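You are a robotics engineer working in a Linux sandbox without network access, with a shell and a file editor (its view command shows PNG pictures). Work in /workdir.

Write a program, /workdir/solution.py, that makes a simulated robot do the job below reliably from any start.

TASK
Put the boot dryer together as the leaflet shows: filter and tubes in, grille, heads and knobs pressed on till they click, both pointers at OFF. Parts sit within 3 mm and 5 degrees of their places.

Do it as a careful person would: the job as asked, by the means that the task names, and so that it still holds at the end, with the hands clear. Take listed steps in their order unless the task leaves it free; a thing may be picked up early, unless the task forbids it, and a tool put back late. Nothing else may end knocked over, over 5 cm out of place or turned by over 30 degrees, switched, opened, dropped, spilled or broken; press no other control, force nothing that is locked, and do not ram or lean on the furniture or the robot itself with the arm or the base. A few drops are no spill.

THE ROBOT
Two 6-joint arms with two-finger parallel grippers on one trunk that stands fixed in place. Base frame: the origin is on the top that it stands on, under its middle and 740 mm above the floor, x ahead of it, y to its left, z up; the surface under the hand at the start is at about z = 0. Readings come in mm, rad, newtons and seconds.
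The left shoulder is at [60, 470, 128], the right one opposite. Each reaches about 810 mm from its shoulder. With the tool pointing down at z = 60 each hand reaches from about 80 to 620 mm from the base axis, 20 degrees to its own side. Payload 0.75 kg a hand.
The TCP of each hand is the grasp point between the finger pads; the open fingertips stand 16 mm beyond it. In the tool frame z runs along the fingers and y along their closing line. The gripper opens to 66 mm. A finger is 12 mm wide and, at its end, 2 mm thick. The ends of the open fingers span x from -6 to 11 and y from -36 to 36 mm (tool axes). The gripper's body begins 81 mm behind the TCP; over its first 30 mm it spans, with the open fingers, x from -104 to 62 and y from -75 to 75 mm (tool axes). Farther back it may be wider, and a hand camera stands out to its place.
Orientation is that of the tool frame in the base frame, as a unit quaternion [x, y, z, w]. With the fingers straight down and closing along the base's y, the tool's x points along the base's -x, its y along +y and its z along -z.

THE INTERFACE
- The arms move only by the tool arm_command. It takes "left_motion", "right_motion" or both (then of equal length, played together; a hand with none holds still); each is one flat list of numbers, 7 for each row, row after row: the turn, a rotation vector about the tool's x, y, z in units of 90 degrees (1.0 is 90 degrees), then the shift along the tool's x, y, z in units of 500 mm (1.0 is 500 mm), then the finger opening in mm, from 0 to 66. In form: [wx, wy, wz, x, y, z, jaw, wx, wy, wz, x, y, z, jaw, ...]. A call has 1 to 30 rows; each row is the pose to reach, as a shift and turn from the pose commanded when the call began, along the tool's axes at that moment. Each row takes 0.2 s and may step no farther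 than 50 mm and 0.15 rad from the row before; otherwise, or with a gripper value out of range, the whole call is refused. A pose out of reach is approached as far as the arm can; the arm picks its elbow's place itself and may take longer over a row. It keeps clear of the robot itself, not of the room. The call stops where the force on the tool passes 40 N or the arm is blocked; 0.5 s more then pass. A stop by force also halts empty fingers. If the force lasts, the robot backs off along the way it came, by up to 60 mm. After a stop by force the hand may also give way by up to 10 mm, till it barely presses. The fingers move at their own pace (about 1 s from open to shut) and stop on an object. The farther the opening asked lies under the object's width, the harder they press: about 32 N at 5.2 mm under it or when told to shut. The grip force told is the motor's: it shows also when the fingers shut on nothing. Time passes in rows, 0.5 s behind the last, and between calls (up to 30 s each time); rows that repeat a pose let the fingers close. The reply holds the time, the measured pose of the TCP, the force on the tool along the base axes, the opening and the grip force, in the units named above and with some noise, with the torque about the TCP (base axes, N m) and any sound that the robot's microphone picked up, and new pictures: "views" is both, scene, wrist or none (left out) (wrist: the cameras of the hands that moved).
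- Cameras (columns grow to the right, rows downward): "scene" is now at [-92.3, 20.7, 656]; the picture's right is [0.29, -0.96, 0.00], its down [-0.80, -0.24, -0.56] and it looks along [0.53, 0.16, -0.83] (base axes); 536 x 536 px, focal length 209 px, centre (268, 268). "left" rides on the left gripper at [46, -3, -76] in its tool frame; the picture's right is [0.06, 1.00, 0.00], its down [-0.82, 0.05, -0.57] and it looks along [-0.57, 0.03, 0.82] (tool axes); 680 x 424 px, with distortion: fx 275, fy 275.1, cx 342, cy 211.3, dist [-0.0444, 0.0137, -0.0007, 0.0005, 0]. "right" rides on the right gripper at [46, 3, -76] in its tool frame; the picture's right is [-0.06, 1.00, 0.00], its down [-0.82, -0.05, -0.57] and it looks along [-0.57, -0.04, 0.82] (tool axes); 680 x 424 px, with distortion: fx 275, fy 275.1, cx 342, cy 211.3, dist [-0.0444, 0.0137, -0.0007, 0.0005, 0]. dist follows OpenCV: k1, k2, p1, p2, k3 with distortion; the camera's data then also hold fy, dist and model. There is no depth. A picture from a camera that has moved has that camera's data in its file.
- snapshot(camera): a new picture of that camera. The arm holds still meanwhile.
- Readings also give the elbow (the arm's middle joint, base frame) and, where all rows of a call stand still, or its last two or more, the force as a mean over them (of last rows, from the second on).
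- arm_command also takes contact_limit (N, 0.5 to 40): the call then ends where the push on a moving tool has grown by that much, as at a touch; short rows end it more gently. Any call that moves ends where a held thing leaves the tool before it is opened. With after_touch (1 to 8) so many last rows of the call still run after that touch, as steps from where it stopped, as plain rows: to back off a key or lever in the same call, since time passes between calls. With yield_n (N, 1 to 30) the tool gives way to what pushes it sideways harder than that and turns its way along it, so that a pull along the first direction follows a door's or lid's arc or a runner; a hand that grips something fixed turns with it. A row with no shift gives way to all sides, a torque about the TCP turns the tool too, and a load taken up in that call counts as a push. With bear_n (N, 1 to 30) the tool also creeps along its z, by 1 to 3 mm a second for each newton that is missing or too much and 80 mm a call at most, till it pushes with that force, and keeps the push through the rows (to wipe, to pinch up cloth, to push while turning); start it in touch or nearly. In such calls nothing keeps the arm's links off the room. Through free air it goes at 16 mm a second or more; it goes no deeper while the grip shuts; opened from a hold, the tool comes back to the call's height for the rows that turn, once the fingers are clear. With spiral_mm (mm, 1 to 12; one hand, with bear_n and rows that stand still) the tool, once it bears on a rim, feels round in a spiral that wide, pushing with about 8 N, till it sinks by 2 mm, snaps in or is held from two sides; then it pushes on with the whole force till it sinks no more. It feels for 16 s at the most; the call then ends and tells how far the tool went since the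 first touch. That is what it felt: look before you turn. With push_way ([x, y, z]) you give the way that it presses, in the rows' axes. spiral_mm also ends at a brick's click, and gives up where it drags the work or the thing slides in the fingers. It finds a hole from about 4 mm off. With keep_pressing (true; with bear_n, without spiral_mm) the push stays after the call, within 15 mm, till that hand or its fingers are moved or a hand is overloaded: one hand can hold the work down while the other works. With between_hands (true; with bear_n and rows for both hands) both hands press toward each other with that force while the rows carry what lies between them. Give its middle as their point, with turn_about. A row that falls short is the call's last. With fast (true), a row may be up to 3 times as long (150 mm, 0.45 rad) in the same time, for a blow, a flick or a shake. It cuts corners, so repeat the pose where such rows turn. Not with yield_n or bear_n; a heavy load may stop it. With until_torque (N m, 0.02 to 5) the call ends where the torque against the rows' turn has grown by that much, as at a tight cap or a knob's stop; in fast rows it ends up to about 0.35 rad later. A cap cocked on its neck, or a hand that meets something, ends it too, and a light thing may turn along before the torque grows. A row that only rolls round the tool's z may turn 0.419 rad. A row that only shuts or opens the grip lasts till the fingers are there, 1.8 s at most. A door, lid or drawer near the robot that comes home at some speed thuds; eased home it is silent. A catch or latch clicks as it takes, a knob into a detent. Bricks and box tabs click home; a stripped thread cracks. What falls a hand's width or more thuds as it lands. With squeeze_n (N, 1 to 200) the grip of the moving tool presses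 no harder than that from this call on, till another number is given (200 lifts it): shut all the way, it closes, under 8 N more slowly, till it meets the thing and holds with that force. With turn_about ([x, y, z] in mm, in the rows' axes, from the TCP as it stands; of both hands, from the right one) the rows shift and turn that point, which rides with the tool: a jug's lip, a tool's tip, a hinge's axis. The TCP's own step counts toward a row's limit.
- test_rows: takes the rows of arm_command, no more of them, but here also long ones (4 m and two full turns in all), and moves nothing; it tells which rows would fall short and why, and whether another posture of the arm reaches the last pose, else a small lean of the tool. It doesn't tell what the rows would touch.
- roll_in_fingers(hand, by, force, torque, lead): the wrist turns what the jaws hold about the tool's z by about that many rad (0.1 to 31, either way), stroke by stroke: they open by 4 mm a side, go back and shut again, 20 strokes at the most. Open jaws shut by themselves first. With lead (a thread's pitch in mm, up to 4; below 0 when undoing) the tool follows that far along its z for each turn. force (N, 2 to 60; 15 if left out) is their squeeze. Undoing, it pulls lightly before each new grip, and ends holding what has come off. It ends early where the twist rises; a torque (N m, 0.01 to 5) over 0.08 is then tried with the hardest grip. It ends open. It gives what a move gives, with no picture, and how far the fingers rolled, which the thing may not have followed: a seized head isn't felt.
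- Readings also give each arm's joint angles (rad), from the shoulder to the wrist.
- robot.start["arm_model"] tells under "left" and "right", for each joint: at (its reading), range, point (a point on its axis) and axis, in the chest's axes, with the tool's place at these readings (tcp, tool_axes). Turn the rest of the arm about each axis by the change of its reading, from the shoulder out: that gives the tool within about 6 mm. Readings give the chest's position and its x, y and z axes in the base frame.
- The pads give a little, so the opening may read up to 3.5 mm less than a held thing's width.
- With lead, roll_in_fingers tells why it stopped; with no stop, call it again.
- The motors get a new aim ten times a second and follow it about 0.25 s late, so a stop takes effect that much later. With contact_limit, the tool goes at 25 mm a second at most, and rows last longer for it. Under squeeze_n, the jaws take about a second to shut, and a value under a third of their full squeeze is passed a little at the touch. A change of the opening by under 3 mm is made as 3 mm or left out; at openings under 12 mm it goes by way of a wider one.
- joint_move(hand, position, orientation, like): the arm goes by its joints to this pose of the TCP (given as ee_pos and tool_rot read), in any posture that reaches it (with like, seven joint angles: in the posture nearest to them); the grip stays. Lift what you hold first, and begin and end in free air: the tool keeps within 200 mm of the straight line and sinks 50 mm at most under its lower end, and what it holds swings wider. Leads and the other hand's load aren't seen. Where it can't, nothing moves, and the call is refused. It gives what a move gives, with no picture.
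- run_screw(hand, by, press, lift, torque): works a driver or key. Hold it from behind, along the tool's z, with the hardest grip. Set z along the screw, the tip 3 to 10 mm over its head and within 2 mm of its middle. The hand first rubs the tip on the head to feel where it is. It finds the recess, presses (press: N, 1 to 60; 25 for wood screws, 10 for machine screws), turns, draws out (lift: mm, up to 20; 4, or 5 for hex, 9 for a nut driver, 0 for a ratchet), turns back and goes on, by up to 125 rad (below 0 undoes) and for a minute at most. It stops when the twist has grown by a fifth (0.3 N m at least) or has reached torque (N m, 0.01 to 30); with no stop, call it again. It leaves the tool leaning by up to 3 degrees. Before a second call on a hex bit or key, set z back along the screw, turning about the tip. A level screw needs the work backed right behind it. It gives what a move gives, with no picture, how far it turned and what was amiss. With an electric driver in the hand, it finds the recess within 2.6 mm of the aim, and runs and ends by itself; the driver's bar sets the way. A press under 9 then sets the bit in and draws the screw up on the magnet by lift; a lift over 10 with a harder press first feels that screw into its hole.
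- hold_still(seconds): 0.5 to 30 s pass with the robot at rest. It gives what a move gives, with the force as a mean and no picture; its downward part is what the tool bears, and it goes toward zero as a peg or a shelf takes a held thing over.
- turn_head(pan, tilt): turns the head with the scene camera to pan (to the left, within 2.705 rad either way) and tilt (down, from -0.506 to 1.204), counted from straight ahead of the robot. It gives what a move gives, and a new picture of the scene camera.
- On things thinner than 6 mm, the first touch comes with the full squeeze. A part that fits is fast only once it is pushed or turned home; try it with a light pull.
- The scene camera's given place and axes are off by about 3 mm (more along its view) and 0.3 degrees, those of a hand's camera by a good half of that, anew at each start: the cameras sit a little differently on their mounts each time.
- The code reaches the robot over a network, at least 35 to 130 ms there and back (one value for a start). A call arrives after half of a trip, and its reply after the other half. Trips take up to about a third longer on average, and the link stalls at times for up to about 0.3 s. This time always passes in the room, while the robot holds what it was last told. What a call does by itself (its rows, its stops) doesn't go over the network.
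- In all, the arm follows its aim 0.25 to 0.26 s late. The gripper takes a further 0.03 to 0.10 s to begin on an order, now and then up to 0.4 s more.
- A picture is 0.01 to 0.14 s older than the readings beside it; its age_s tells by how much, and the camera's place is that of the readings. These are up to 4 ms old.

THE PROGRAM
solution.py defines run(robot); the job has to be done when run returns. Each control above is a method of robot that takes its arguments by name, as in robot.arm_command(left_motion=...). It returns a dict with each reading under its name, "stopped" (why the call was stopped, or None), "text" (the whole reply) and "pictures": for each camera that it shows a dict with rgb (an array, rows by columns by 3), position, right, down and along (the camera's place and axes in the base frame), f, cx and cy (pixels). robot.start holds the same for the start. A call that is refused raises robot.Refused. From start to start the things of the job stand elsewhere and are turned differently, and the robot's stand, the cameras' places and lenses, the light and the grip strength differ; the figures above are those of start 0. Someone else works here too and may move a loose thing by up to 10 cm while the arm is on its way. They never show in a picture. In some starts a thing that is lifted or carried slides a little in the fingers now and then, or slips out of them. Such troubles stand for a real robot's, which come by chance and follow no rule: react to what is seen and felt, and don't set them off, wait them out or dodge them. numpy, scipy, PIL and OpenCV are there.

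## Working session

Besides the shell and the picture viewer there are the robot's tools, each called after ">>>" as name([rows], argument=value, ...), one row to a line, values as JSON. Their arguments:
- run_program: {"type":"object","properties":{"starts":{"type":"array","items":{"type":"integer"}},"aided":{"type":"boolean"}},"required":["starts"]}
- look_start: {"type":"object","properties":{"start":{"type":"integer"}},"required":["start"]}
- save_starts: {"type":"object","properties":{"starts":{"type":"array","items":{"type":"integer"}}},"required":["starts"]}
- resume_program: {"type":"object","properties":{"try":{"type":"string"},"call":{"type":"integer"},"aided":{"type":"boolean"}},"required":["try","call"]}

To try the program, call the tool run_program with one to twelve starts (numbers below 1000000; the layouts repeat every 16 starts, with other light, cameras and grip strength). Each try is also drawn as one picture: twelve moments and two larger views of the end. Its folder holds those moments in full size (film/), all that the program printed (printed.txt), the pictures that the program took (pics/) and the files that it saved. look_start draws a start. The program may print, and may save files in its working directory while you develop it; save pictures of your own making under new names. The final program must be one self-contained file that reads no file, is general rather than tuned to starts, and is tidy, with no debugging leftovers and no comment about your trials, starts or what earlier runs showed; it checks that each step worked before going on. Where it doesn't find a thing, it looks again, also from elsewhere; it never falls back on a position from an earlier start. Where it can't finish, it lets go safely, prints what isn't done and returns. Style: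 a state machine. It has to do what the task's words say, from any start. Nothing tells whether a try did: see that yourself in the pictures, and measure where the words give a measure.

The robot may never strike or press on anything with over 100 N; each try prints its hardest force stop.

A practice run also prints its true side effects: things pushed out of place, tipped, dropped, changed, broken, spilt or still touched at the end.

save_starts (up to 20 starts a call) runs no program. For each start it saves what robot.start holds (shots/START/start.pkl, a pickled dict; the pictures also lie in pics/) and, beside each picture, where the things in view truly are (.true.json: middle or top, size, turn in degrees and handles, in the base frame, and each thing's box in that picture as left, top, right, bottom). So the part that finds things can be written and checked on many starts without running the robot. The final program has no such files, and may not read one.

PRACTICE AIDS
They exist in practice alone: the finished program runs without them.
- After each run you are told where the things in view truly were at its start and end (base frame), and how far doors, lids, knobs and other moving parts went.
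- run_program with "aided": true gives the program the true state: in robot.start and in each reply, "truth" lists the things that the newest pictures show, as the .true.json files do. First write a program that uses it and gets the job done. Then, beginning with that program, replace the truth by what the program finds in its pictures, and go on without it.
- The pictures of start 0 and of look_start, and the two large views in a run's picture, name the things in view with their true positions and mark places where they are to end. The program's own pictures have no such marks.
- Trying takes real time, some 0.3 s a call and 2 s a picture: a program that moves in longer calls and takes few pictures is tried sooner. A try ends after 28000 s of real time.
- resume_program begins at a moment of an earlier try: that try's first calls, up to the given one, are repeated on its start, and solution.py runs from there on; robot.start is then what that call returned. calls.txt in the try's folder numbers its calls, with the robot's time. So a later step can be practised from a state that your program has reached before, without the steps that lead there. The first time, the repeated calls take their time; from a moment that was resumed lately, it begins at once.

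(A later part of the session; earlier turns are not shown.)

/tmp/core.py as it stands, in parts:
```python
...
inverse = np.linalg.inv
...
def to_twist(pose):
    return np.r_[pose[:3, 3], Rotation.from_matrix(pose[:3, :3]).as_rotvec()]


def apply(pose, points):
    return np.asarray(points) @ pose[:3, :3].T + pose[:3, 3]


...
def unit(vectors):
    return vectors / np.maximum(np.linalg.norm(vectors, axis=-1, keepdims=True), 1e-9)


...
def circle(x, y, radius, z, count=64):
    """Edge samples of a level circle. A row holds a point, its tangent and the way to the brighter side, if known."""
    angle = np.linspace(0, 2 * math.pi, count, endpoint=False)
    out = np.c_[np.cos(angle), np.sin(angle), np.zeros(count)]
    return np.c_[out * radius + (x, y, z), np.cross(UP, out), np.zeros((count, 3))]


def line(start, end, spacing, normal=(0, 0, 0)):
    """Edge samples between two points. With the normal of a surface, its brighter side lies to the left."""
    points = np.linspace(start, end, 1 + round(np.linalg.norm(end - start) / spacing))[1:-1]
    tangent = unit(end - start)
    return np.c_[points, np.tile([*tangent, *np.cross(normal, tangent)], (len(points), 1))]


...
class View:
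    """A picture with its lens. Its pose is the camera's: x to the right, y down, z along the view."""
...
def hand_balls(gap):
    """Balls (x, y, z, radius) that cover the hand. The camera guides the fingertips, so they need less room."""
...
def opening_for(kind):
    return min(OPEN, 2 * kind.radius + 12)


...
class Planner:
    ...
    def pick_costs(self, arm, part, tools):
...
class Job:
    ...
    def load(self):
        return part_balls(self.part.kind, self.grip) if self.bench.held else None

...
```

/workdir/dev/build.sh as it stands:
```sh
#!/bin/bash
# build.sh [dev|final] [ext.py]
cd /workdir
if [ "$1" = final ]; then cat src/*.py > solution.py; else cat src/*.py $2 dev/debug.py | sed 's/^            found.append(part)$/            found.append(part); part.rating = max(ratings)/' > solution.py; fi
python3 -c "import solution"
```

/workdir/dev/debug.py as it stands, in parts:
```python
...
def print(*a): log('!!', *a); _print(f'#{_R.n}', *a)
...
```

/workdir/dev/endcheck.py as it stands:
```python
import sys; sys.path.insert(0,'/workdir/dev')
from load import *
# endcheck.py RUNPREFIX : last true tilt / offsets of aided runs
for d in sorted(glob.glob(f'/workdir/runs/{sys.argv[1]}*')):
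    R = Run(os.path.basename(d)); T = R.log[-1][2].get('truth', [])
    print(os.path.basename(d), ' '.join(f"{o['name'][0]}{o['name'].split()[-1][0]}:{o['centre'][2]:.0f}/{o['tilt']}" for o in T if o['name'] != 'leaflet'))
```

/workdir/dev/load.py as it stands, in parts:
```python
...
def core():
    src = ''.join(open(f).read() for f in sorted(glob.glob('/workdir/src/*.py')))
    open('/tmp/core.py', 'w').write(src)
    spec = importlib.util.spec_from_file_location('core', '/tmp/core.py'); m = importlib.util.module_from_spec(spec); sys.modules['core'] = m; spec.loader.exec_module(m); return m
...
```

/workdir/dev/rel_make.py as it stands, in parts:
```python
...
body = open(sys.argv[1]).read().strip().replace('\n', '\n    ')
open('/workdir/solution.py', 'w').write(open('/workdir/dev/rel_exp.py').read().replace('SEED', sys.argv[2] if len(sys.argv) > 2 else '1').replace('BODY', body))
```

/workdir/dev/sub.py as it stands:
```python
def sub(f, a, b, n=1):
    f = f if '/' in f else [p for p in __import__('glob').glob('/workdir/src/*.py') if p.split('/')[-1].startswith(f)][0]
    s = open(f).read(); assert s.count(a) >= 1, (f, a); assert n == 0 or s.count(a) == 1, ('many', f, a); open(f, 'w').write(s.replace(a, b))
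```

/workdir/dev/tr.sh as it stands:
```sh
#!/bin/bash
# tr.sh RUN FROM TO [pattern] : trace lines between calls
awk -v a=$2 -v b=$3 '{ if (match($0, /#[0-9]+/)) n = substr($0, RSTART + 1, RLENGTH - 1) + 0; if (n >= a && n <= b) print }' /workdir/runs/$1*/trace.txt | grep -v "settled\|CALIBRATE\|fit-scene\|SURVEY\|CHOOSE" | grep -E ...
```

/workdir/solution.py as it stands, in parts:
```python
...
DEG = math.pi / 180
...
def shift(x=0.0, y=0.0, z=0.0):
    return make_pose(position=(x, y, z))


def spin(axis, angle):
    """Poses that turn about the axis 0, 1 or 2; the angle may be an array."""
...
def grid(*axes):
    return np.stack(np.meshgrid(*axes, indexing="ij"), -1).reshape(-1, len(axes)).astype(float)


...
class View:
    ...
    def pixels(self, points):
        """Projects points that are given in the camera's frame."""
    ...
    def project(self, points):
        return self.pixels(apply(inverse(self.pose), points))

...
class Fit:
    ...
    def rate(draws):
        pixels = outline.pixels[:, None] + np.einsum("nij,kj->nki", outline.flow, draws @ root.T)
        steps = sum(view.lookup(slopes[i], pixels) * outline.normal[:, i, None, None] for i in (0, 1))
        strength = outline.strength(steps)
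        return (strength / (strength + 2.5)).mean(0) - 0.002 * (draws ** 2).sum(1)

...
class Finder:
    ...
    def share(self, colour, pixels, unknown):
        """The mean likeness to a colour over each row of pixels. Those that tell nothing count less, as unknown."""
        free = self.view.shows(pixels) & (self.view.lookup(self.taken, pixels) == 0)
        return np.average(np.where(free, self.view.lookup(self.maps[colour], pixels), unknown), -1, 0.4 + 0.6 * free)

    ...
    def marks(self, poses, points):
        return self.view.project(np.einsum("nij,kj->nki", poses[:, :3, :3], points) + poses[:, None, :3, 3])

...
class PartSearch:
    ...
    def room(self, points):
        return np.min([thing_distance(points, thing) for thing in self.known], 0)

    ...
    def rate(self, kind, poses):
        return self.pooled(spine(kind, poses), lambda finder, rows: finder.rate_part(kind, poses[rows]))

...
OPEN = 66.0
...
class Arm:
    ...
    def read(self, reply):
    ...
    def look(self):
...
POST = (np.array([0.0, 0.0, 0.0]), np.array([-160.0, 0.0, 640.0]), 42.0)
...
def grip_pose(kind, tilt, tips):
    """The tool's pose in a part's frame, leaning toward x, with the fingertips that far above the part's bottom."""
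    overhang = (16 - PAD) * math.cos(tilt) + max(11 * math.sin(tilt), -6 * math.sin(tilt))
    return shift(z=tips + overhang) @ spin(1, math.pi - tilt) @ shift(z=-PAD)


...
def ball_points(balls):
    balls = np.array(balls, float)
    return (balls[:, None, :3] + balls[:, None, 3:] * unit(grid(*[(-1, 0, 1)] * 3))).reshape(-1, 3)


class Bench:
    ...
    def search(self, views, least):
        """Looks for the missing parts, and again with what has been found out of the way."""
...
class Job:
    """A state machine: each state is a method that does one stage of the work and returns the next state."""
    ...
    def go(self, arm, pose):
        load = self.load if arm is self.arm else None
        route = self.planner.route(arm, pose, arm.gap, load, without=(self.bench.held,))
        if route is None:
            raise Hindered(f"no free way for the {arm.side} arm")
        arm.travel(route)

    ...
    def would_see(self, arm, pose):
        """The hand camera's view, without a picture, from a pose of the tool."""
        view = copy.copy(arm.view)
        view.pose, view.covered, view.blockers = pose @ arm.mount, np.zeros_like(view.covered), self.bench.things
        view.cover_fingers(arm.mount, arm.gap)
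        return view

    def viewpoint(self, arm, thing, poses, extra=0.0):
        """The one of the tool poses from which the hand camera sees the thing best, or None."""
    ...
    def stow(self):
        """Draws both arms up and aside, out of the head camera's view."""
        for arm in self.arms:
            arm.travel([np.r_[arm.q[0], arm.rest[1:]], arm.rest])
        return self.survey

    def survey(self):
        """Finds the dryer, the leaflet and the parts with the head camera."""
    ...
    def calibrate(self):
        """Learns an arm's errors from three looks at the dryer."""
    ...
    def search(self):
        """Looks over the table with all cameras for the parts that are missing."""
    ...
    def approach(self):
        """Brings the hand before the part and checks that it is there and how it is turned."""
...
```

```bash
cd /workdir; grep -h " REL " runs/032*/trace.txt | awk '{n++; if ($0 ~ /BAD/) print} END {print n " releases"}'; W=170 dev/tr.sh 032_start104 384 404; echo ======; W=170 dev/tr.sh 032_start78 310 330; echo =====; W=170 dev/tr.sh 032_start79 58 80
```

```text
80 releases
#387 APPROACH left boot tube@[261.6 348.6 20. ] lean 90 yaw 124.2 tilt 90 aside=False
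 #389 fit boot tube: m=0.97 n=150 s=0.61 d=[ 0.1 -7.1 2.6] [-1. -0.1 -0. ]
#390 TAKE
 #392 fit boot tube: m=0.97 n=139 s=0.61 d=[ 0.3 -0.1 0.1] [-0.1 -0.1 0. ]
 #395 t=565.0 arm_command {} | stops so far: 1, the hardest at 44 N / stopped in row 2 (left hand): the force on the tool passed its limit at 44 N (the readings are from 
!! take: the left arm was stopped: stopped in row 2 (left hand): the force on the tool passed its limit at 44 N (the readings are from after the stop); the commanded pose
#395 RECOVER
 #396 t=566.0 arm_command {} | stops so far: 1, the hardest at 44 N
 #397 t=567.4 arm_command {} | stops so far: 1, the hardest at 44 N
 #398 t=568.7 arm_command {} | stops so far: 1, the hardest at 44 N
 #399 t=572.7 arm_command {} | stops so far: 1, the hardest at 44 N
#400 APPROACH left boot tube@[258.6 343.5 19.9] lean 90 yaw -55.1 tilt 90 aside=False
 #401 t=577.5 arm_command {} | stops so far: 1, the hardest at 44 N
 #402 fit boot tube: m=0.97 n=149 s=0.62 d=[ 0.1 0.1 -0. ] [ 0. -0.1 0. ]
#403 TAKE
 #404 t=579.1 arm_command {} | stops so far: 1, the hardest at 44 N
======
 #310 fit dryer base: m=0.92 n=150 s=0.54 d=[ 0.2 -0.2 0.1] [-0. -0. -0.1]
 #310 fit glove tube: m=0.94 n=305 s=0.56 d=[-0.1 -0.5 0.5] [ 0.2 -0.2 0. ]
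 RESULT glove tube@[403.1 246.8 121.4] lean 0 yaw -79.1 rel [-0. -0.6 0.4] survey turn 11.9 truth [407.0, 237.0, 121.0] yaw 0.0 tilt 0
#312 APPROACH left boot tube@[446. 348.8 82.5] lean 0 yaw 0.0 tilt 10 aside=False
 #314 fit boot tube: m=0.91 n=402 s=0.59 d=[-0.2 -1.8 -0.2] [-0.1 -0.2 -0. ]
#315 TAKE
 #317 fit boot tube: m=0.91 n=387 s=0.57 d=[-0.2 0. -0.2] [-0. 0. -0.]
#321 LIFT
!! lift: the fingers are empty
#322 FOLLOW_SLIP
 lost boot tube@[445.4 347.4 82.4] lean 0 yaw 0.0
#322 RECOVER
#328 SEARCH
=====
 #58 fit air filter: m=0.95 n=100 s=0.51 d=[0.5 0.4 0.3] [-0. 0.3 0. ]
 #58 fit air filter: m=0.95 n=100 s=0.51 d=[0.5 0.4 0.3] [-0. 0.3 0. ]
 pads in part [-0.5 0.2 18.3] gap 40.0 air filter@[321. 240.4 53.3] lean 0 yaw 0.0 truth [320.0, 239.0, 53.0] yaw -54.0 tilt 0
#58 CARRY
 #61 fit air filter: m=0.97 n=100 s=0.48 d=[-0.1 -0.2 0.3] [ 0. 0.4 -0. ]
 #61 fit air filter: m=0.97 n=100 s=0.48 d=[-0.1 -0.2 0.3] [ 0. 0.5 -0. ]
 pads in part [-0.6 0.4 18. ] gap 40.0 air filter@[378.8 22.9 113.6] lean 1 yaw -137.9 truth [378.0, 20.0, 114.0] yaw 168.0 tilt 1
 #61 fit dryer base: m=0.95 n=300 s=0.58 d=[ 0.4 -1.5 -0.3] [-0.1 0. -0.1]
#61 ALIGN
 #64 fit air filter: m=0.93 n=99 s=0.50 d=[-0. -0.1 -0. ] [-0.2 0.2 -0. ]
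 #64 fit air filter: m=0.94 n=99 s=0.50 d=[-0. -0.1 -0. ] [-0.2 0.2 -0. ]
 pads in part [-0.6 0.4 18. ] gap 40.0 air filter@[375.8 20.9 100.6] lean 0 yaw -138.1 truth [374.0, 18.0, 100.0] yaw 167.0 tilt 0
 #64 fit dryer base: m=0.94 n=296 s=0.58 d=[0.1 0.2 0.2] [ 0. 0. -0.]
 #66 t=184.0 arm_command {} | stopped in row 2 (left hand): the held thing left the tool; the commanded pose is now the measured one
!! align: the part slipped out of the fingers
#66 FOLLOW_SLIP
#69 VERIFY
 #70 fit dryer base: m=0.97 n=414 s=0.60 d=[-0.3 -0. 0.1] [-0.1 0. 0. ]
 #70 fit air filter: m=0.82 n=136 s=0.46 d=[-0.5 0.5 2.4] [ 1.8 -1.5 -0. ]
 RESULT air filter@[377.4 21.4 79.4] lean 2 yaw -138.4 rel [0.1 0.7 2.4] tamp turn -48.5 truth [376.0, 18.0, 80.0] yaw 163.0 tilt 3
#70 TAMP
 #74 push 0 h=1.4 off [ 0.7 -1.1] F [ 1.8 -1.8 4.4] gap 0.0
 #75 push 0 h=-0.8 off [ 1.1 -2.8] F [ 3.2 -4.8 7.1] gap 0.0
 #76 push 0 h=-0.8 off [ 1.1 -2.8] F [ 1.2 -3.3 6.9] gap 0.0
 #77 push 4 h=-0.8 off [ 1.1 -2.8] F [ 2.5 -4.6 8.5] gap 0.0
 #78 push 7 h=-1.3 off [ 0.6 -2.4] F [ 3. -4.4 14.8] gap 0.0
 #79 push 10 h=-1.5 off [ 0.6 -2.7] F [-0.9 1.5 13.6] gap 0.0
 #80 push 14 h=-1.7 off [ 0.7 -2.3] F [ 2.5 -2.5 19.6] gap 0.0
```

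```bash
cd /workdir; python3 dev/endcheck.py 032 2>&1 | tail -12 | cut -c1-200
```

```text
032_start101 db:44/0 bt:149/0 bt:149/0 gt:121/0 gt:121/0 fg:80/0 hk:77/0 tk:77/0 bh:240/0 bh:240/0 gh:183/0 gh:184/2
032_start104 db:44/0 af:77/0 bt:149/0 bt:149/0 gt:121/0 gt:121/0 fg:80/0 hk:77/0 tk:77/0 bh:240/1 bh:240/0 gh:183/0 gh:184/2
032_start69 db:44/0 bt:149/0 bt:149/0 gt:121/0 gt:121/0 fg:80/0 hk:77/0 tk:77/0 bh:240/1 bh:240/0 gh:183/0 gh:183/0
032_start74 db:44/0 af:77/0 bt:149/0 bt:149/0 gt:121/0 gt:121/0 fg:80/0 hk:77/0 tk:77/0 bh:240/0 bh:240/0 gh:183/0 gh:184/2
032_start77 db:44/0 bt:149/0 bt:149/0 gt:121/0 gt:121/0 fg:80/0 hk:77/0 tk:77/0 bh:240/0 bh:240/0 gh:183/0 gh:183/1
032_start78 db:44/0 af:77/0 bt:149/0 bt:149/0 gt:121/0 gt:121/0 fg:80/0 hk:77/0 tk:77/0 bh:240/0 bh:240/1 gh:183/0 gh:183/0
032_start79 db:44/0 bt:149/0 bt:149/0 gt:121/0 gt:121/0 fg:80/0 hk:77/0 tk:77/0 bh:240/0 bh:240/0 gh:183/0 gh:183/0
032_start85 db:44/0 bt:149/0 bt:149/0 gt:121/0 gt:121/0 fg:80/0 hk:77/0 tk:77/0 bh:240/0 bh:240/0 gh:183/0 gh:183/0
032_start88 db:44/0 af:78/3 bt:149/0 bt:149/0 gt:121/0 gt:121/0 fg:80/0 hk:77/0 tk:77/0 bh:240/0 bh:241/2 gh:183/0 gh:184/1
032_start90 db:44/0 af:77/0 bt:149/0 bt:149/0 gt:121/0 gt:121/0 fg:80/0 hk:77/0 tk:77/0 bh:240/0 bh:241/0 gh:183/0 gh:183/1
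```

```bash
cd /workdir; python3 - <<'EOF'
import pickle, numpy as np
np.set_printoptions(precision=1, suppress=True, linewidth=200)
log, fits = pickle.load(open('runs/032_start104/log.pkl','rb'))
for n in range(388, 410):
    name, kw, r = log[n]
    m = kw.get('left_motion') or kw.get('right_motion'); side = 'left'
    T = [(o['name'][:6], o['centre']) for o in r.get('truth', []) if o['name'] in ('boot head', 'boot tube') and o['centre'][2] < 60 and o['centre'][1] > 280]
    print(n, name[:4], len(m)//7 if m else '', 'jaw', m[-1] if m else '', r.get(side+'_ee_pos'), r.get(side+'_contact_force'), r.get(side+'_finger_gap'), T)
EOF
python3 dev/over.py 032_start104:392
```

```text
388 arm_ 19 jaw 66.0 [275.3, 318.8, 96.6] [-1.6, 0.1, 0.2] 66.0 [('boot t', [258.0, 341.0, 20.0])]
389 snap  jaw  None None None [('boot t', [258.0, 341.0, 20.0])]
390 snap  jaw  None None None [('boot t', [258.0, 341.0, 20.0])]
391 arm_ 3 jaw 66.0 [273.9, 313.8, 61.5] [-0.1, 0.5, 1.1] 66.0 [('boot t', [258.0, 341.0, 20.0])]
392 snap  jaw  None None None [('boot t', [258.0, 341.0, 20.0])]
393 arm_ 2 jaw 66.0 [274.6, 310.9, 53.1] [0.1, 0.3, 2.5] 66.0 [('boot t', [258.0, 341.0, 20.0])]
394 arm_ 3 jaw 66.0 [279.0, 309.2, 44.0] [-8.2, 8.7, 15.8] 66.0 [('boot t', [258.0, 341.0, 20.0])]
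395 arm_ 2 jaw 66.0 [281.0, 309.2, 41.3] [-2.3, 1.1, -0.2] 66.0 [('boot t', [258.0, 341.0, 20.0])]
396 arm_ 2 jaw 66.0 [281.1, 309.1, 41.4] [1.1, -0.4, -1.2] 66.0 [('boot t', [258.0, 341.0, 20.0])]
397 arm_ 4 jaw 66.0 [280.2, 309.9, 91.9] [0.6, -2.1, -2.9] 66.0 [('boot t', [258.0, 341.0, 20.0])]
398 arm_ 4 jaw 66.0 [278.8, 309.7, 142.5] [0.7, 0.2, -2.7] 66.0 [('boot t', [258.0, 341.0, 20.0])]
399 arm_ 17 jaw 66.0 [298.9, 509.8, 349.2] [-0.5, 0.0, -1.7] 66.0 [('boot t', [258.0, 341.0, 20.0])]
400 snap  jaw  None None None [('boot t', [258.0, 341.0, 20.0])]
401 arm_ 19 jaw 66.0 [273.6, 310.5, 96.6] [-0.2, 0.1, -0.3] 66.0 [('boot t', [258.0, 341.0, 20.0])]
402 snap  jaw  None None None [('boot t', [258.0, 341.0, 20.0])]
403 snap  jaw  None None None [('boot t', [258.0, 341.0, 20.0])]
404 arm_ 3 jaw 66.0 [274.7, 313.3, 62.0] [-0.6, -0.2, 2.5] 66.0 [('boot t', [258.0, 341.0, 20.0])]
405 snap  jaw  None None None [('boot t', [258.0, 341.0, 20.0])]
406 arm_ 2 jaw 66.0 [272.7, 311.3, 52.6] [0.4, -0.3, 1.6] 66.0 [('boot t', [258.0, 341.0, 20.0])]
407 arm_ 3 jaw 66.0 [273.8, 311.0, 36.9] [0.1, -0.1, 1.2] 66.0 [('boot t', [258.0, 341.0, 20.0])]
408 arm_ 2 jaw 66.0 [274.3, 311.8, 26.9] [-1.6, 0.7, 3.3] 66.0 [('boot t', [258.0, 341.0, 20.0])]
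409 arm_ 1 jaw 0.0 [274.2, 311.9, 26.4] [-2.7, 1.3, 6.4] 38.1 [('boot t', [257.0, 340.0, 20.0])]
```

View /tmp/a.png

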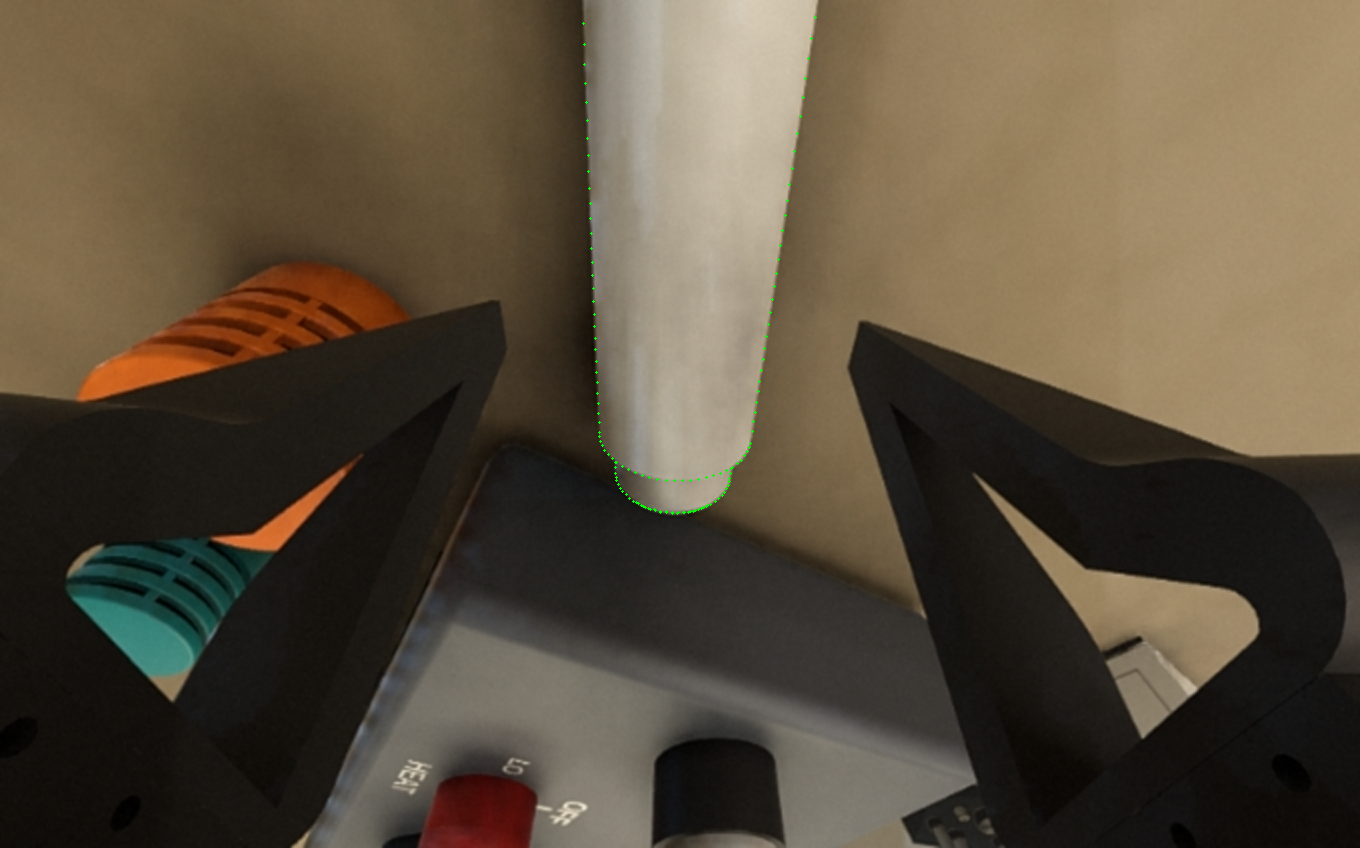

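```bash
cd /workdir; cat > dev/e_hand.py <<'EOF'

def run(robot):
    import pickle
    job = Job(robot); job.stow(); job.survey(); job.calibrate(); job.calibrate()
    L, R = job.arms; out = []
    target = shift(260, -110, 190)
    best = None
    for x, z, yaw, tilt in itertools.product((180, 260, 340), (260, 320), (-90, -75, -105), (100, 110, 120)):
        P = shift(x, 110, z) @ spin(2, yaw * DEG) @ spin(1, math.pi - (tilt - 50) * DEG)
        if job.planner.rate(L, P[None, None], OPEN)[0] < np.inf:
            v = job.would_see(L, P); px = v.project(np.array([260, -110, 300.0]))
            c = np.linalg.norm(px - (340, 120))
            if best is None or c < best[0]: best = c, P
    job.go(L, best[1])
    for k, yaw in enumerate((0, 45, 90, 135, -45)):
        P = target @ spin(2, yaw * DEG) @ spin(1, math.pi)
        if job.planner.rate(R, P[None, None], OPEN)[0] == np.inf: print('skip', yaw); continue
        job.go(R, P); v = L.look()
        out.append((yaw, v.pose, R.pose, robot.snapshot(camera='left')['pictures']['left']))
    pickle.dump(out, open('hand.pkl', 'wb'))
EOF
cat src/*.py dev/e_hand.py > solution.py; python3 -c "import solution"
```

```text
(no output)
```

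>>> run_program(starts=[0], aided=true)

```text
start 0: the program ran to its end; ended at 99 s after 36 calls; force stops 0; side effects: none; picture: runs/033_start0/film.png
truly, at the start (base frame, mm): dryer base middle [438.0, 13.0, 44.0], turned -92.0 degrees; air filter middle [209.0, 228.0, 11.0], turned 125.0 degrees; boot tube middle [352.0, 393.0, 83.0], turned 51.0 degrees; boot tube middle [412.0, 269.0, 83.0], turned 98.0 degrees; glove tube middle [326.0, 319.0, 55.0], turned -92.0 degrees; glove tube middle [293.0, 238.0, 55.0], turned -90.0 degrees; filter grille middle [257.0, -7.0, 14.0], turned -120.0 degrees; heat knob middle [304.0, -85.0, 11.0], turned 12.0 degrees; timer knob middle [272.0, -186.0, 11.0], turned -135.0 degrees; boot head middle [211.0, 138.0, 25.0], turned -123.0 degrees; boot head middle [271.0, 396.0, 25.0], turned 120.0 degrees; glove head middle [86.0, -184.0, 23.0], turned 52.0 degrees; glove head middle [125.0, -52.0, 23.0], turned 101.0 degrees; leaflet middle [655.0, 50.0, 133.0], turned -92.0 degrees
truly, at the end (base frame, mm): dryer base middle [438.0, 13.0, 44.0], turned -92.0 degrees; air filter middle [209.0, 228.0, 11.0], turned 125.0 degrees; boot tube middle [352.0, 393.0, 83.0], turned 51.0 degrees; boot tube middle [412.0, 269.0, 83.0], turned 98.0 degrees; glove tube middle [326.0, 319.0, 55.0], turned -92.0 degrees; glove tube middle [293.0, 238.0, 55.0], turned -90.0 degrees; filter grille middle [257.0, -7.0, 14.0], turned -120.0 degrees; heat knob middle [304.0, -85.0, 11.0], turned 12.0 degrees; timer knob middle [272.0, -186.0, 11.0], turned -135.0 degrees; boot head middle [211.0, 138.0, 25.0], turned -123.0 degrees; boot head middle [271.0, 396.0, 25.0], turned 120.0 degrees; glove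 head middle [86.0, -184.0, 23.0], turned 52.0 degrees; glove head middle [125.0, -52.0, 23.0], turned 101.0 degrees; leaflet middle [655.0, 50.0, 133.0], turned -92.0 degrees
```

```bash
cd /workdir; cat > dev/handview.py <<'EOF'
import sys; sys.path.insert(0,'/workdir/dev')
from load import *
m = core(); D = pickle.load(open('/workdir/runs/033_start0/hand.pkl', 'rb')); ims = []
for yaw, cam, tool, pic in D:
    if str(yaw) not in sys.argv[1:]: continue
    v = m.View(pic); v.pose = cam; rgb = (255 * (np.asarray(pic['rgb']) / 255.0) ** 0.55).astype(np.uint8)
    # rectify on the plane through the tool's axis that faces the camera
    eye = m.apply(m.inverse(tool), cam[:3, 3]); n = m.unit(eye * (1, 1, 0)); n = np.round(n * 1.0) if yaw % 90 == 0 else n; u = np.cross(n, (0, 0, 1)); u = u * np.sign(u.sum())
    s = 2.2; X, Z = np.meshgrid(np.arange(-150, 110, 1 / s), np.arange(-260, 30, 1 / s))
    px = v.project(m.apply(tool, X[..., None] * u + Z[..., None] * m.UP)).astype(np.float32)
    img = cv2.remap(np.ascontiguousarray(rgb[..., ::-1]), px[..., 0], px[..., 1], cv2.INTER_CUBIC)
    for b in m.hand_balls(66):
        if b[3] > 0 and abs(b[:3] @ n) < 35: cv2.circle(img, (int((b[:3] @ u + 150) * s), int((b[2] + 260) * s)), int(b[3] * s), (0, 255, 0), 1)
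    for x in range(-150, 110, 50): cv2.putText(img, str(x), (int((x + 150) * s), 630), 0, 0.4, (0, 0, 255)); cv2.line(img, (int((x + 150) * s), 615), (int((x + 150) * s), 640), (0, 0, 255))
    for z in range(-250, 30, 50): cv2.putText(img, str(z), (0, int((z + 260) * s)), 0, 0.4, (0, 0, 255)); cv2.line(img, (0, int((z + 260) * s)), (25, int((z + 260) * s)), (0, 0, 255))
    print(yaw, 'eye in tool', eye.round(), 'u', u); ims.append(img)
cv2.imwrite('/tmp/a.png', np.hstack(ims))
EOF
python3 dev/handview.py 0 90
```

```text
0 eye in tool [   1.  311. -111.] u [ 1. -0.  0.]
90 eye in tool [-310.    5. -102.] u [ 0.  1. -0.]
```

View /tmp/a.png

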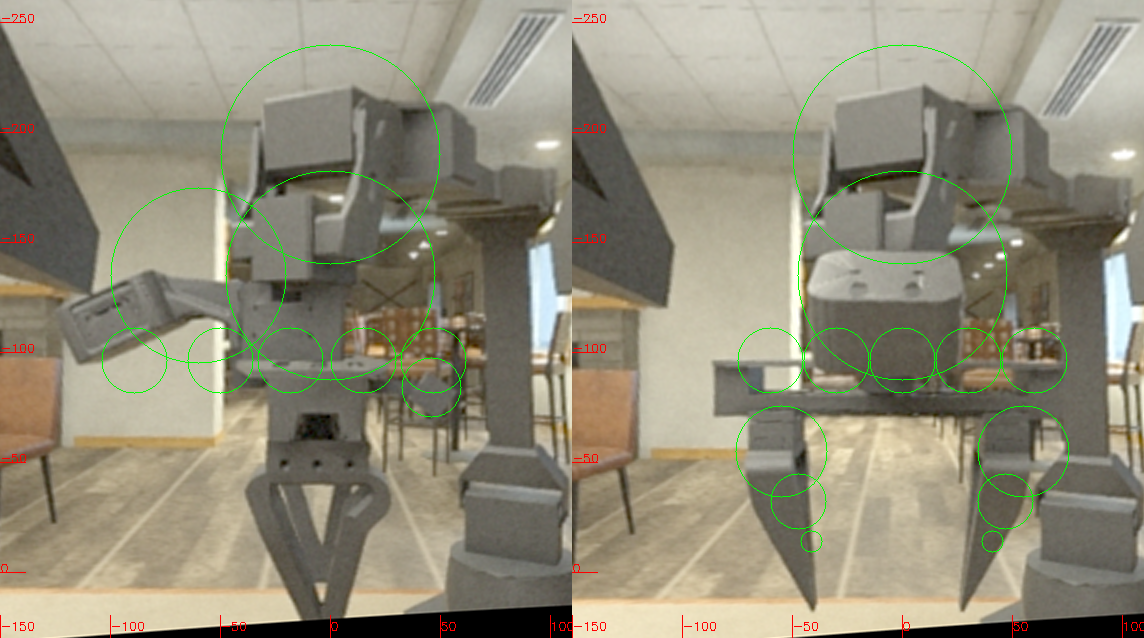

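```bash
cd /workdir; cat > /tmp/p.py <<'EOF'
import sys, re; sys.path.insert(0, '/workdir/dev')
from sub import sub
sub('f', '''    body += [(-89, y, -96, 15) for y in (-30, 0, 30)] + [(46, 0, -84, 14)]
''', '''    body += [(x, y, z, 16) for x, z in ((-88, -98), (-95, -118)) for y in (-15, 15)]
    body += [(46, 0, -84, 14), (0, -62, -87, 14), (0, 62, -87, 14)]
''')
sub('f', '''    def pick_costs(self, arm, part, tools):
''', '''    def pick_costs(self, arm, part, tools, slack=0.0):
''')
sub('f', '''opening_for(part.kind), self.daring, between=part)
''', '''opening_for(part.kind), self.daring + slack, between=part)
''')
sub('h', '''        if part.aimed > aimed or np.linalg.norm(to_twist(inverse(expected) @ part.pose)[3:]) > 12 * DEG:
            return self.choose
        return self.take
''', '''        turned = part.aimed > aimed or np.linalg.norm(to_twist(inverse(expected) @ part.pose)[3:]) > 12 * DEG
        cramped = self.planner.pick_costs(arm, part, self.tool[None], slack=3.0)[0] == np.inf
        return self.choose if turned or cramped else self.take
''')
EOF
python3 /tmp/p.py; cd dev; python3 plantest2.py 0 16;  (time python3 plantest2.py 16 176) > /tmp/pt.txt 2>&1; grep -c relay /tmp/pt.txt; grep -E "FAIL|Error|can't|real" /tmp/pt.txt | cut -c1-260
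```

```text
  0 [438.  13.] -92: l10 l20 l20 r10 l20 l44 l20 l55 l10 r10 l37 r37 t=6
  1 [260.  55.] -135: l10 l10 l10 l10 l10 l20 l10 l20 r10 l10 l20 l20 t=5
  2 [441.  57.] -86: l10 l10 l20 l20 l20 l44 l20 l50 l10 r20 l30 r50 t=6
  3 [409.  42.] -90: l10 l20 l10 r10 l20 l37 l20 l40 l20 r20 l30 r37 t=6
  4 [432.  11.] -84: l10 r20 l30 r10 l10 l50 l20 l55 l10 r20 l37 r44 t=7
  5 [407.   2.] 92: l20 r20 r20 l20 twl10 twl20 r30 l20 l10 l30 l10 r10 r20 l20 t=7
  6 [431.  46.] -90: l10 l20 l10 r10 l10 r37 l20 l55 l20 r20 l30 r44 t=7
  7 [253.  66.] -128: l10 l10 l20 l10 l20 l10 l10 l10 l10 r30 l10 l20 t=4
  8 [372. 100.] -82: l10 l10 l10 r10 l20 [relay glove tube l90 [303. 489.]>[105. -60.]L] r90 l10 [relay boot tube l90 [326. 388.]>[ 78. -60.]L] r70 l10 r20 l10 l30 t=8
  9 [427.  27.] -98: l10 l20 l10 r20 l20 l44 l20 l50 l10 r10 r37 l37 t=6
 10 [361.  88.] -91: l10 l10 l10 r10 l10 l30 l10 l20 l20 r20 l10 l30 t=5
 11 [435.  41.] -100: l10 l10 l30 r10 l10 l37 l20 l44 l10 r20 l37 r44 t=6
 12 [403.  96.] -95: l10 l20 l10 r20 l10 l37 l10 l20 l10 r20 l20 l40 t=6
 13 [431.  14.] -89: l10 r20 r25 r10 l10 l44 l20 l55 l10 r10 r37 l30 t=7
 14 [400. 113.] -91: l10 l10 l10 l10 l20 l20 l10 l20 l10 r30 l20 l37 t=6
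 15 [412.  18.] -90: l20 l20 l10 r10 l20 l44 l20 l55 r10 l10 l30 r37 t=6
12
real	6m56.925s
```

```bash
cd /workdir
dev/build.sh final; wc -l solution.py; awk 'length > 120 {print FILENAME": "FNR": "length}' solution.py; cat > dev/lint.py <<'EOF'
import ast, re, collections
s = open('/workdir/solution.py').read(); t = ast.parse(s)
names = collections.Counter(re.findall(r'[A-Za-z_][A-Za-z_0-9]*', re.sub(r'""".*?"""|#.*', '', s, flags=re.S & 0) if 0 else s))
used = collections.Counter([n.id for n in ast.walk(t) if isinstance(n, ast.Name) and isinstance(n.ctx, ast.Load)] + [n.attr for n in ast.walk(t) if isinstance(n, ast.Attribute) and isinstance(n.ctx, ast.Load)])
for n in ast.walk(t):
    if isinstance(n, (ast.FunctionDef, ast.ClassDef)) and not used[n.name] and not n.name.startswith('__'): print('unused def', n.name)
    if isinstance(n, (ast.Import, ast.ImportFrom)):
        for a in n.names:
            if not used[a.asname or a.name]: print('unused import', a.name)
    if isinstance(n, ast.Attribute) and isinstance(n.ctx, ast.Store) and not used[n.attr]: print('unused attr', n.attr)
    if isinstance(n, ast.Name) and isinstance(n.ctx, ast.Store) and not used[n.id] and n.id != '_': print('unused name', n.id, n.lineno)
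    if isinstance(n, ast.FunctionDef):
        loads = {x.id for x in ast.walk(n) if isinstance(x, ast.Name) and isinstance(x.ctx, ast.Load)}
        for x in ast.walk(n):
            if isinstance(x, ast.Name) and isinstance(x.ctx, ast.Store) and x.id not in loads and x.id != '_': print('unused local', x.id, x.lineno)
        for a in n.args.args:
            if a.arg not in loads and a.arg not in ('self', '_'): print('unused arg', n.name, a.arg)
print([l for l in s.split('\n') if re.search(r'\b(trial run|start \d|debug|TODO|open\(|pickle|truth)\b', l)])
EOF
python3 dev/lint.py; grep -n "#" solution.py | grep -v -- "-----" | head
```

```text
2153 solution.py
solution.py: 688: 130
solution.py: 799: 121
solution.py: 1063: 123
solution.py: 1240: 122
solution.py: 1277: 121
solution.py: 1429: 121
solution.py: 1611: 124
solution.py: 1757: 123
unused arg grip_pose kind
[]
```

```bash
cd /workdir; for n in 688 799 1063 1240 1277 1429 1611 1757; do sed -n "$((n-1)),$((n+1))p" solution.py; echo --; done; grep -n "grip_pose" src/*.py
```

```text
        deck = self.share("grey", self.marks(poses, np.c_[rim - 8 * out, np.full(len(rim), 66)]), 0.6)
        beyond = np.minimum(*[self.share("grey", self.marks(poses, np.c_[rim + 8 * out, np.full(len(rim), z)])[..., None, :], 0.3)
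                              for z in (0, 66)])
--
    def postures(self, kind):
        """For each way to rest: places of the part's middle, its turns (heading, pitch), search steps and a handicap."""
        places = spots_round(self.MIDDLE, self.REACH, 7)
--
    def push(self, pose, trail, force):
        """Aims at a true pose with the trail of free air, and leans on the joints so that the pads press straight down."""
        goal = self.calibration.readings_for(self, pose)
--
        holds, end = [], kind.flip if by_foot else np.eye(4)
        for tilt, arm, tips in itertools.product(self.TILTS[np.abs(self.TILTS) <= steepest * DEG], self.arms, kind.grips):
            tool = grip_pose(kind, tilt, tips)
--
        for index in np.argsort(-worth):
            if room[index] > part.kind.radius + 35 and all(np.linalg.norm(spots[index] - spots[i]) > 85 for i in chosen):
                chosen.append(index)
--
    def mask_robot(self, view, looking=None):
        pieces = [circle(0, 0, 56, 0)[:, :3], ball_points([(*POST[1] * share, 21) for share in np.linspace(0, 0.85, 8)])]
        for arm in self.arms:
--
        poses = np.array([shift(x, y) @ spin(2, -np.sign(y) * bearing * DEG) @ shift(reach, 0, z)
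                          @ spin(1, math.pi - tilt * DEG) @ spin(2, roll * DEG) for bearing, reach, z, tilt, roll in draws])
        poses = poses[self.planner.rate(arm, poses[:, None], OPEN) < 4.5][:250]
--
            turned = spin(2, swing * DEG) @ spin(1, math.pi - tilt * DEG)
            poses = [above @ shift(*offset) @ turned for offset in grid((-50, -100, -150, -200), (-40, 0, 40), (200, 240))]
            pose = self.viewpoint(arm, dryer, np.array(poses))
--
src/f_plan.py:51:def grip_pose(kind, tilt, tips):
src/f_plan.py:151:            tool = grip_pose(kind, tilt, tips)
```

```bash
cd /workdir; cat > /tmp/p.py <<'EOF'
import sys, re; sys.path.insert(0, '/workdir/dev')
from sub import sub
sub('d', '''        beyond = np.minimum(*[self.share("grey", self.marks(poses, np.c_[rim + 8 * out, np.full(len(rim), z)])[..., None, :], 0.3)
                              for z in (0, 66)])
''', '''        outside = [self.marks(poses, np.c_[rim + 8 * out, np.full(len(rim), z)]) for z in (0, 66)]
        beyond = np.minimum(*[self.share("grey", pixels[..., None, :], 0.3) for pixels in outside])
''')
sub('d', 'For each way to rest: places of the part\'s middle, its turns (heading, pitch), search steps and a handicap.', 'For each way to rest: places of the part\'s middle, turns (heading, pitch), search steps and a handicap.')
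sub('e', 'Aims at a true pose with the trail of free air, and leans on the joints so that the pads press straight down.', 'Aims at a true pose with the trail of free air, and loads the joints so that the pads press straight down.')
sub('f', '''        for tilt, arm, tips in itertools.product(self.TILTS[np.abs(self.TILTS) <= steepest * DEG], self.arms, kind.grips):
            tool = grip_pose(kind, tilt, tips)
''', '''        tilts = self.TILTS[np.abs(self.TILTS) <= steepest * DEG]
        for tilt, arm, tips in itertools.product(tilts, self.arms, kind.grips):
            tool = grip_pose(tilt, tips)
''')
sub('f', 'def grip_pose(kind, tilt, tips):', 'def grip_pose(tilt, tips):')
sub('f', '''            if room[index] > part.kind.radius + 35 and all(np.linalg.norm(spots[index] - spots[i]) > 85 for i in chosen):
''', '''            apart = np.linalg.norm(spots[chosen] - spots[index], axis=1)
            if room[index] > part.kind.radius + 35 and (apart > 85).all():
''')
sub('g', '''        pieces = [circle(0, 0, 56, 0)[:, :3], ball_points([(*POST[1] * share, 21) for share in np.linspace(0, 0.85, 8)])]
''', '''        post = [(*POST[1] * share, 21) for share in np.linspace(0, 0.85, 8)]
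        pieces = [circle(0, 0, 56, 0)[:, :3], ball_points(post)]
''')
sub('h', '''                          @ spin(1, math.pi - tilt * DEG) @ spin(2, roll * DEG) for bearing, reach, z, tilt, roll in draws])
''', '''                          @ spin(1, math.pi - tilt * DEG) @ spin(2, roll * DEG)
                          for bearing, reach, z, tilt, roll in draws])
''')
sub('h', '''            poses = [above @ shift(*offset) @ turned for offset in grid((-50, -100, -150, -200), (-40, 0, 40), (200, 240))]
            pose = self.viewpoint(arm, dryer, np.array(poses))
''', '''            offsets = grid((-50, -100, -150, -200), (-40, 0, 40), (200, 240))
            pose = self.viewpoint(arm, dryer, np.array([above @ shift(*offset) @ turned for offset in offsets]))
''')
EOF
python3 /tmp/p.py; dev/build.sh final; awk 'length > 120 {print FILENAME": "FNR": "length}' solution.py; python3 dev/lint.py; cd dev; python3 plantest2.py 8 9; cd ..; cp solution.py /tmp/final_v1.py
```

```text
[]
  8 [372. 100.] -82: l10 l10 l10 r10 l20 [relay glove tube l90 [303. 489.]>[105. -60.]L] r90 l10 [relay boot tube l90 [326. 388.]>[ 78. -60.]L] r70 l10 r20 l10 l30 t=8
```

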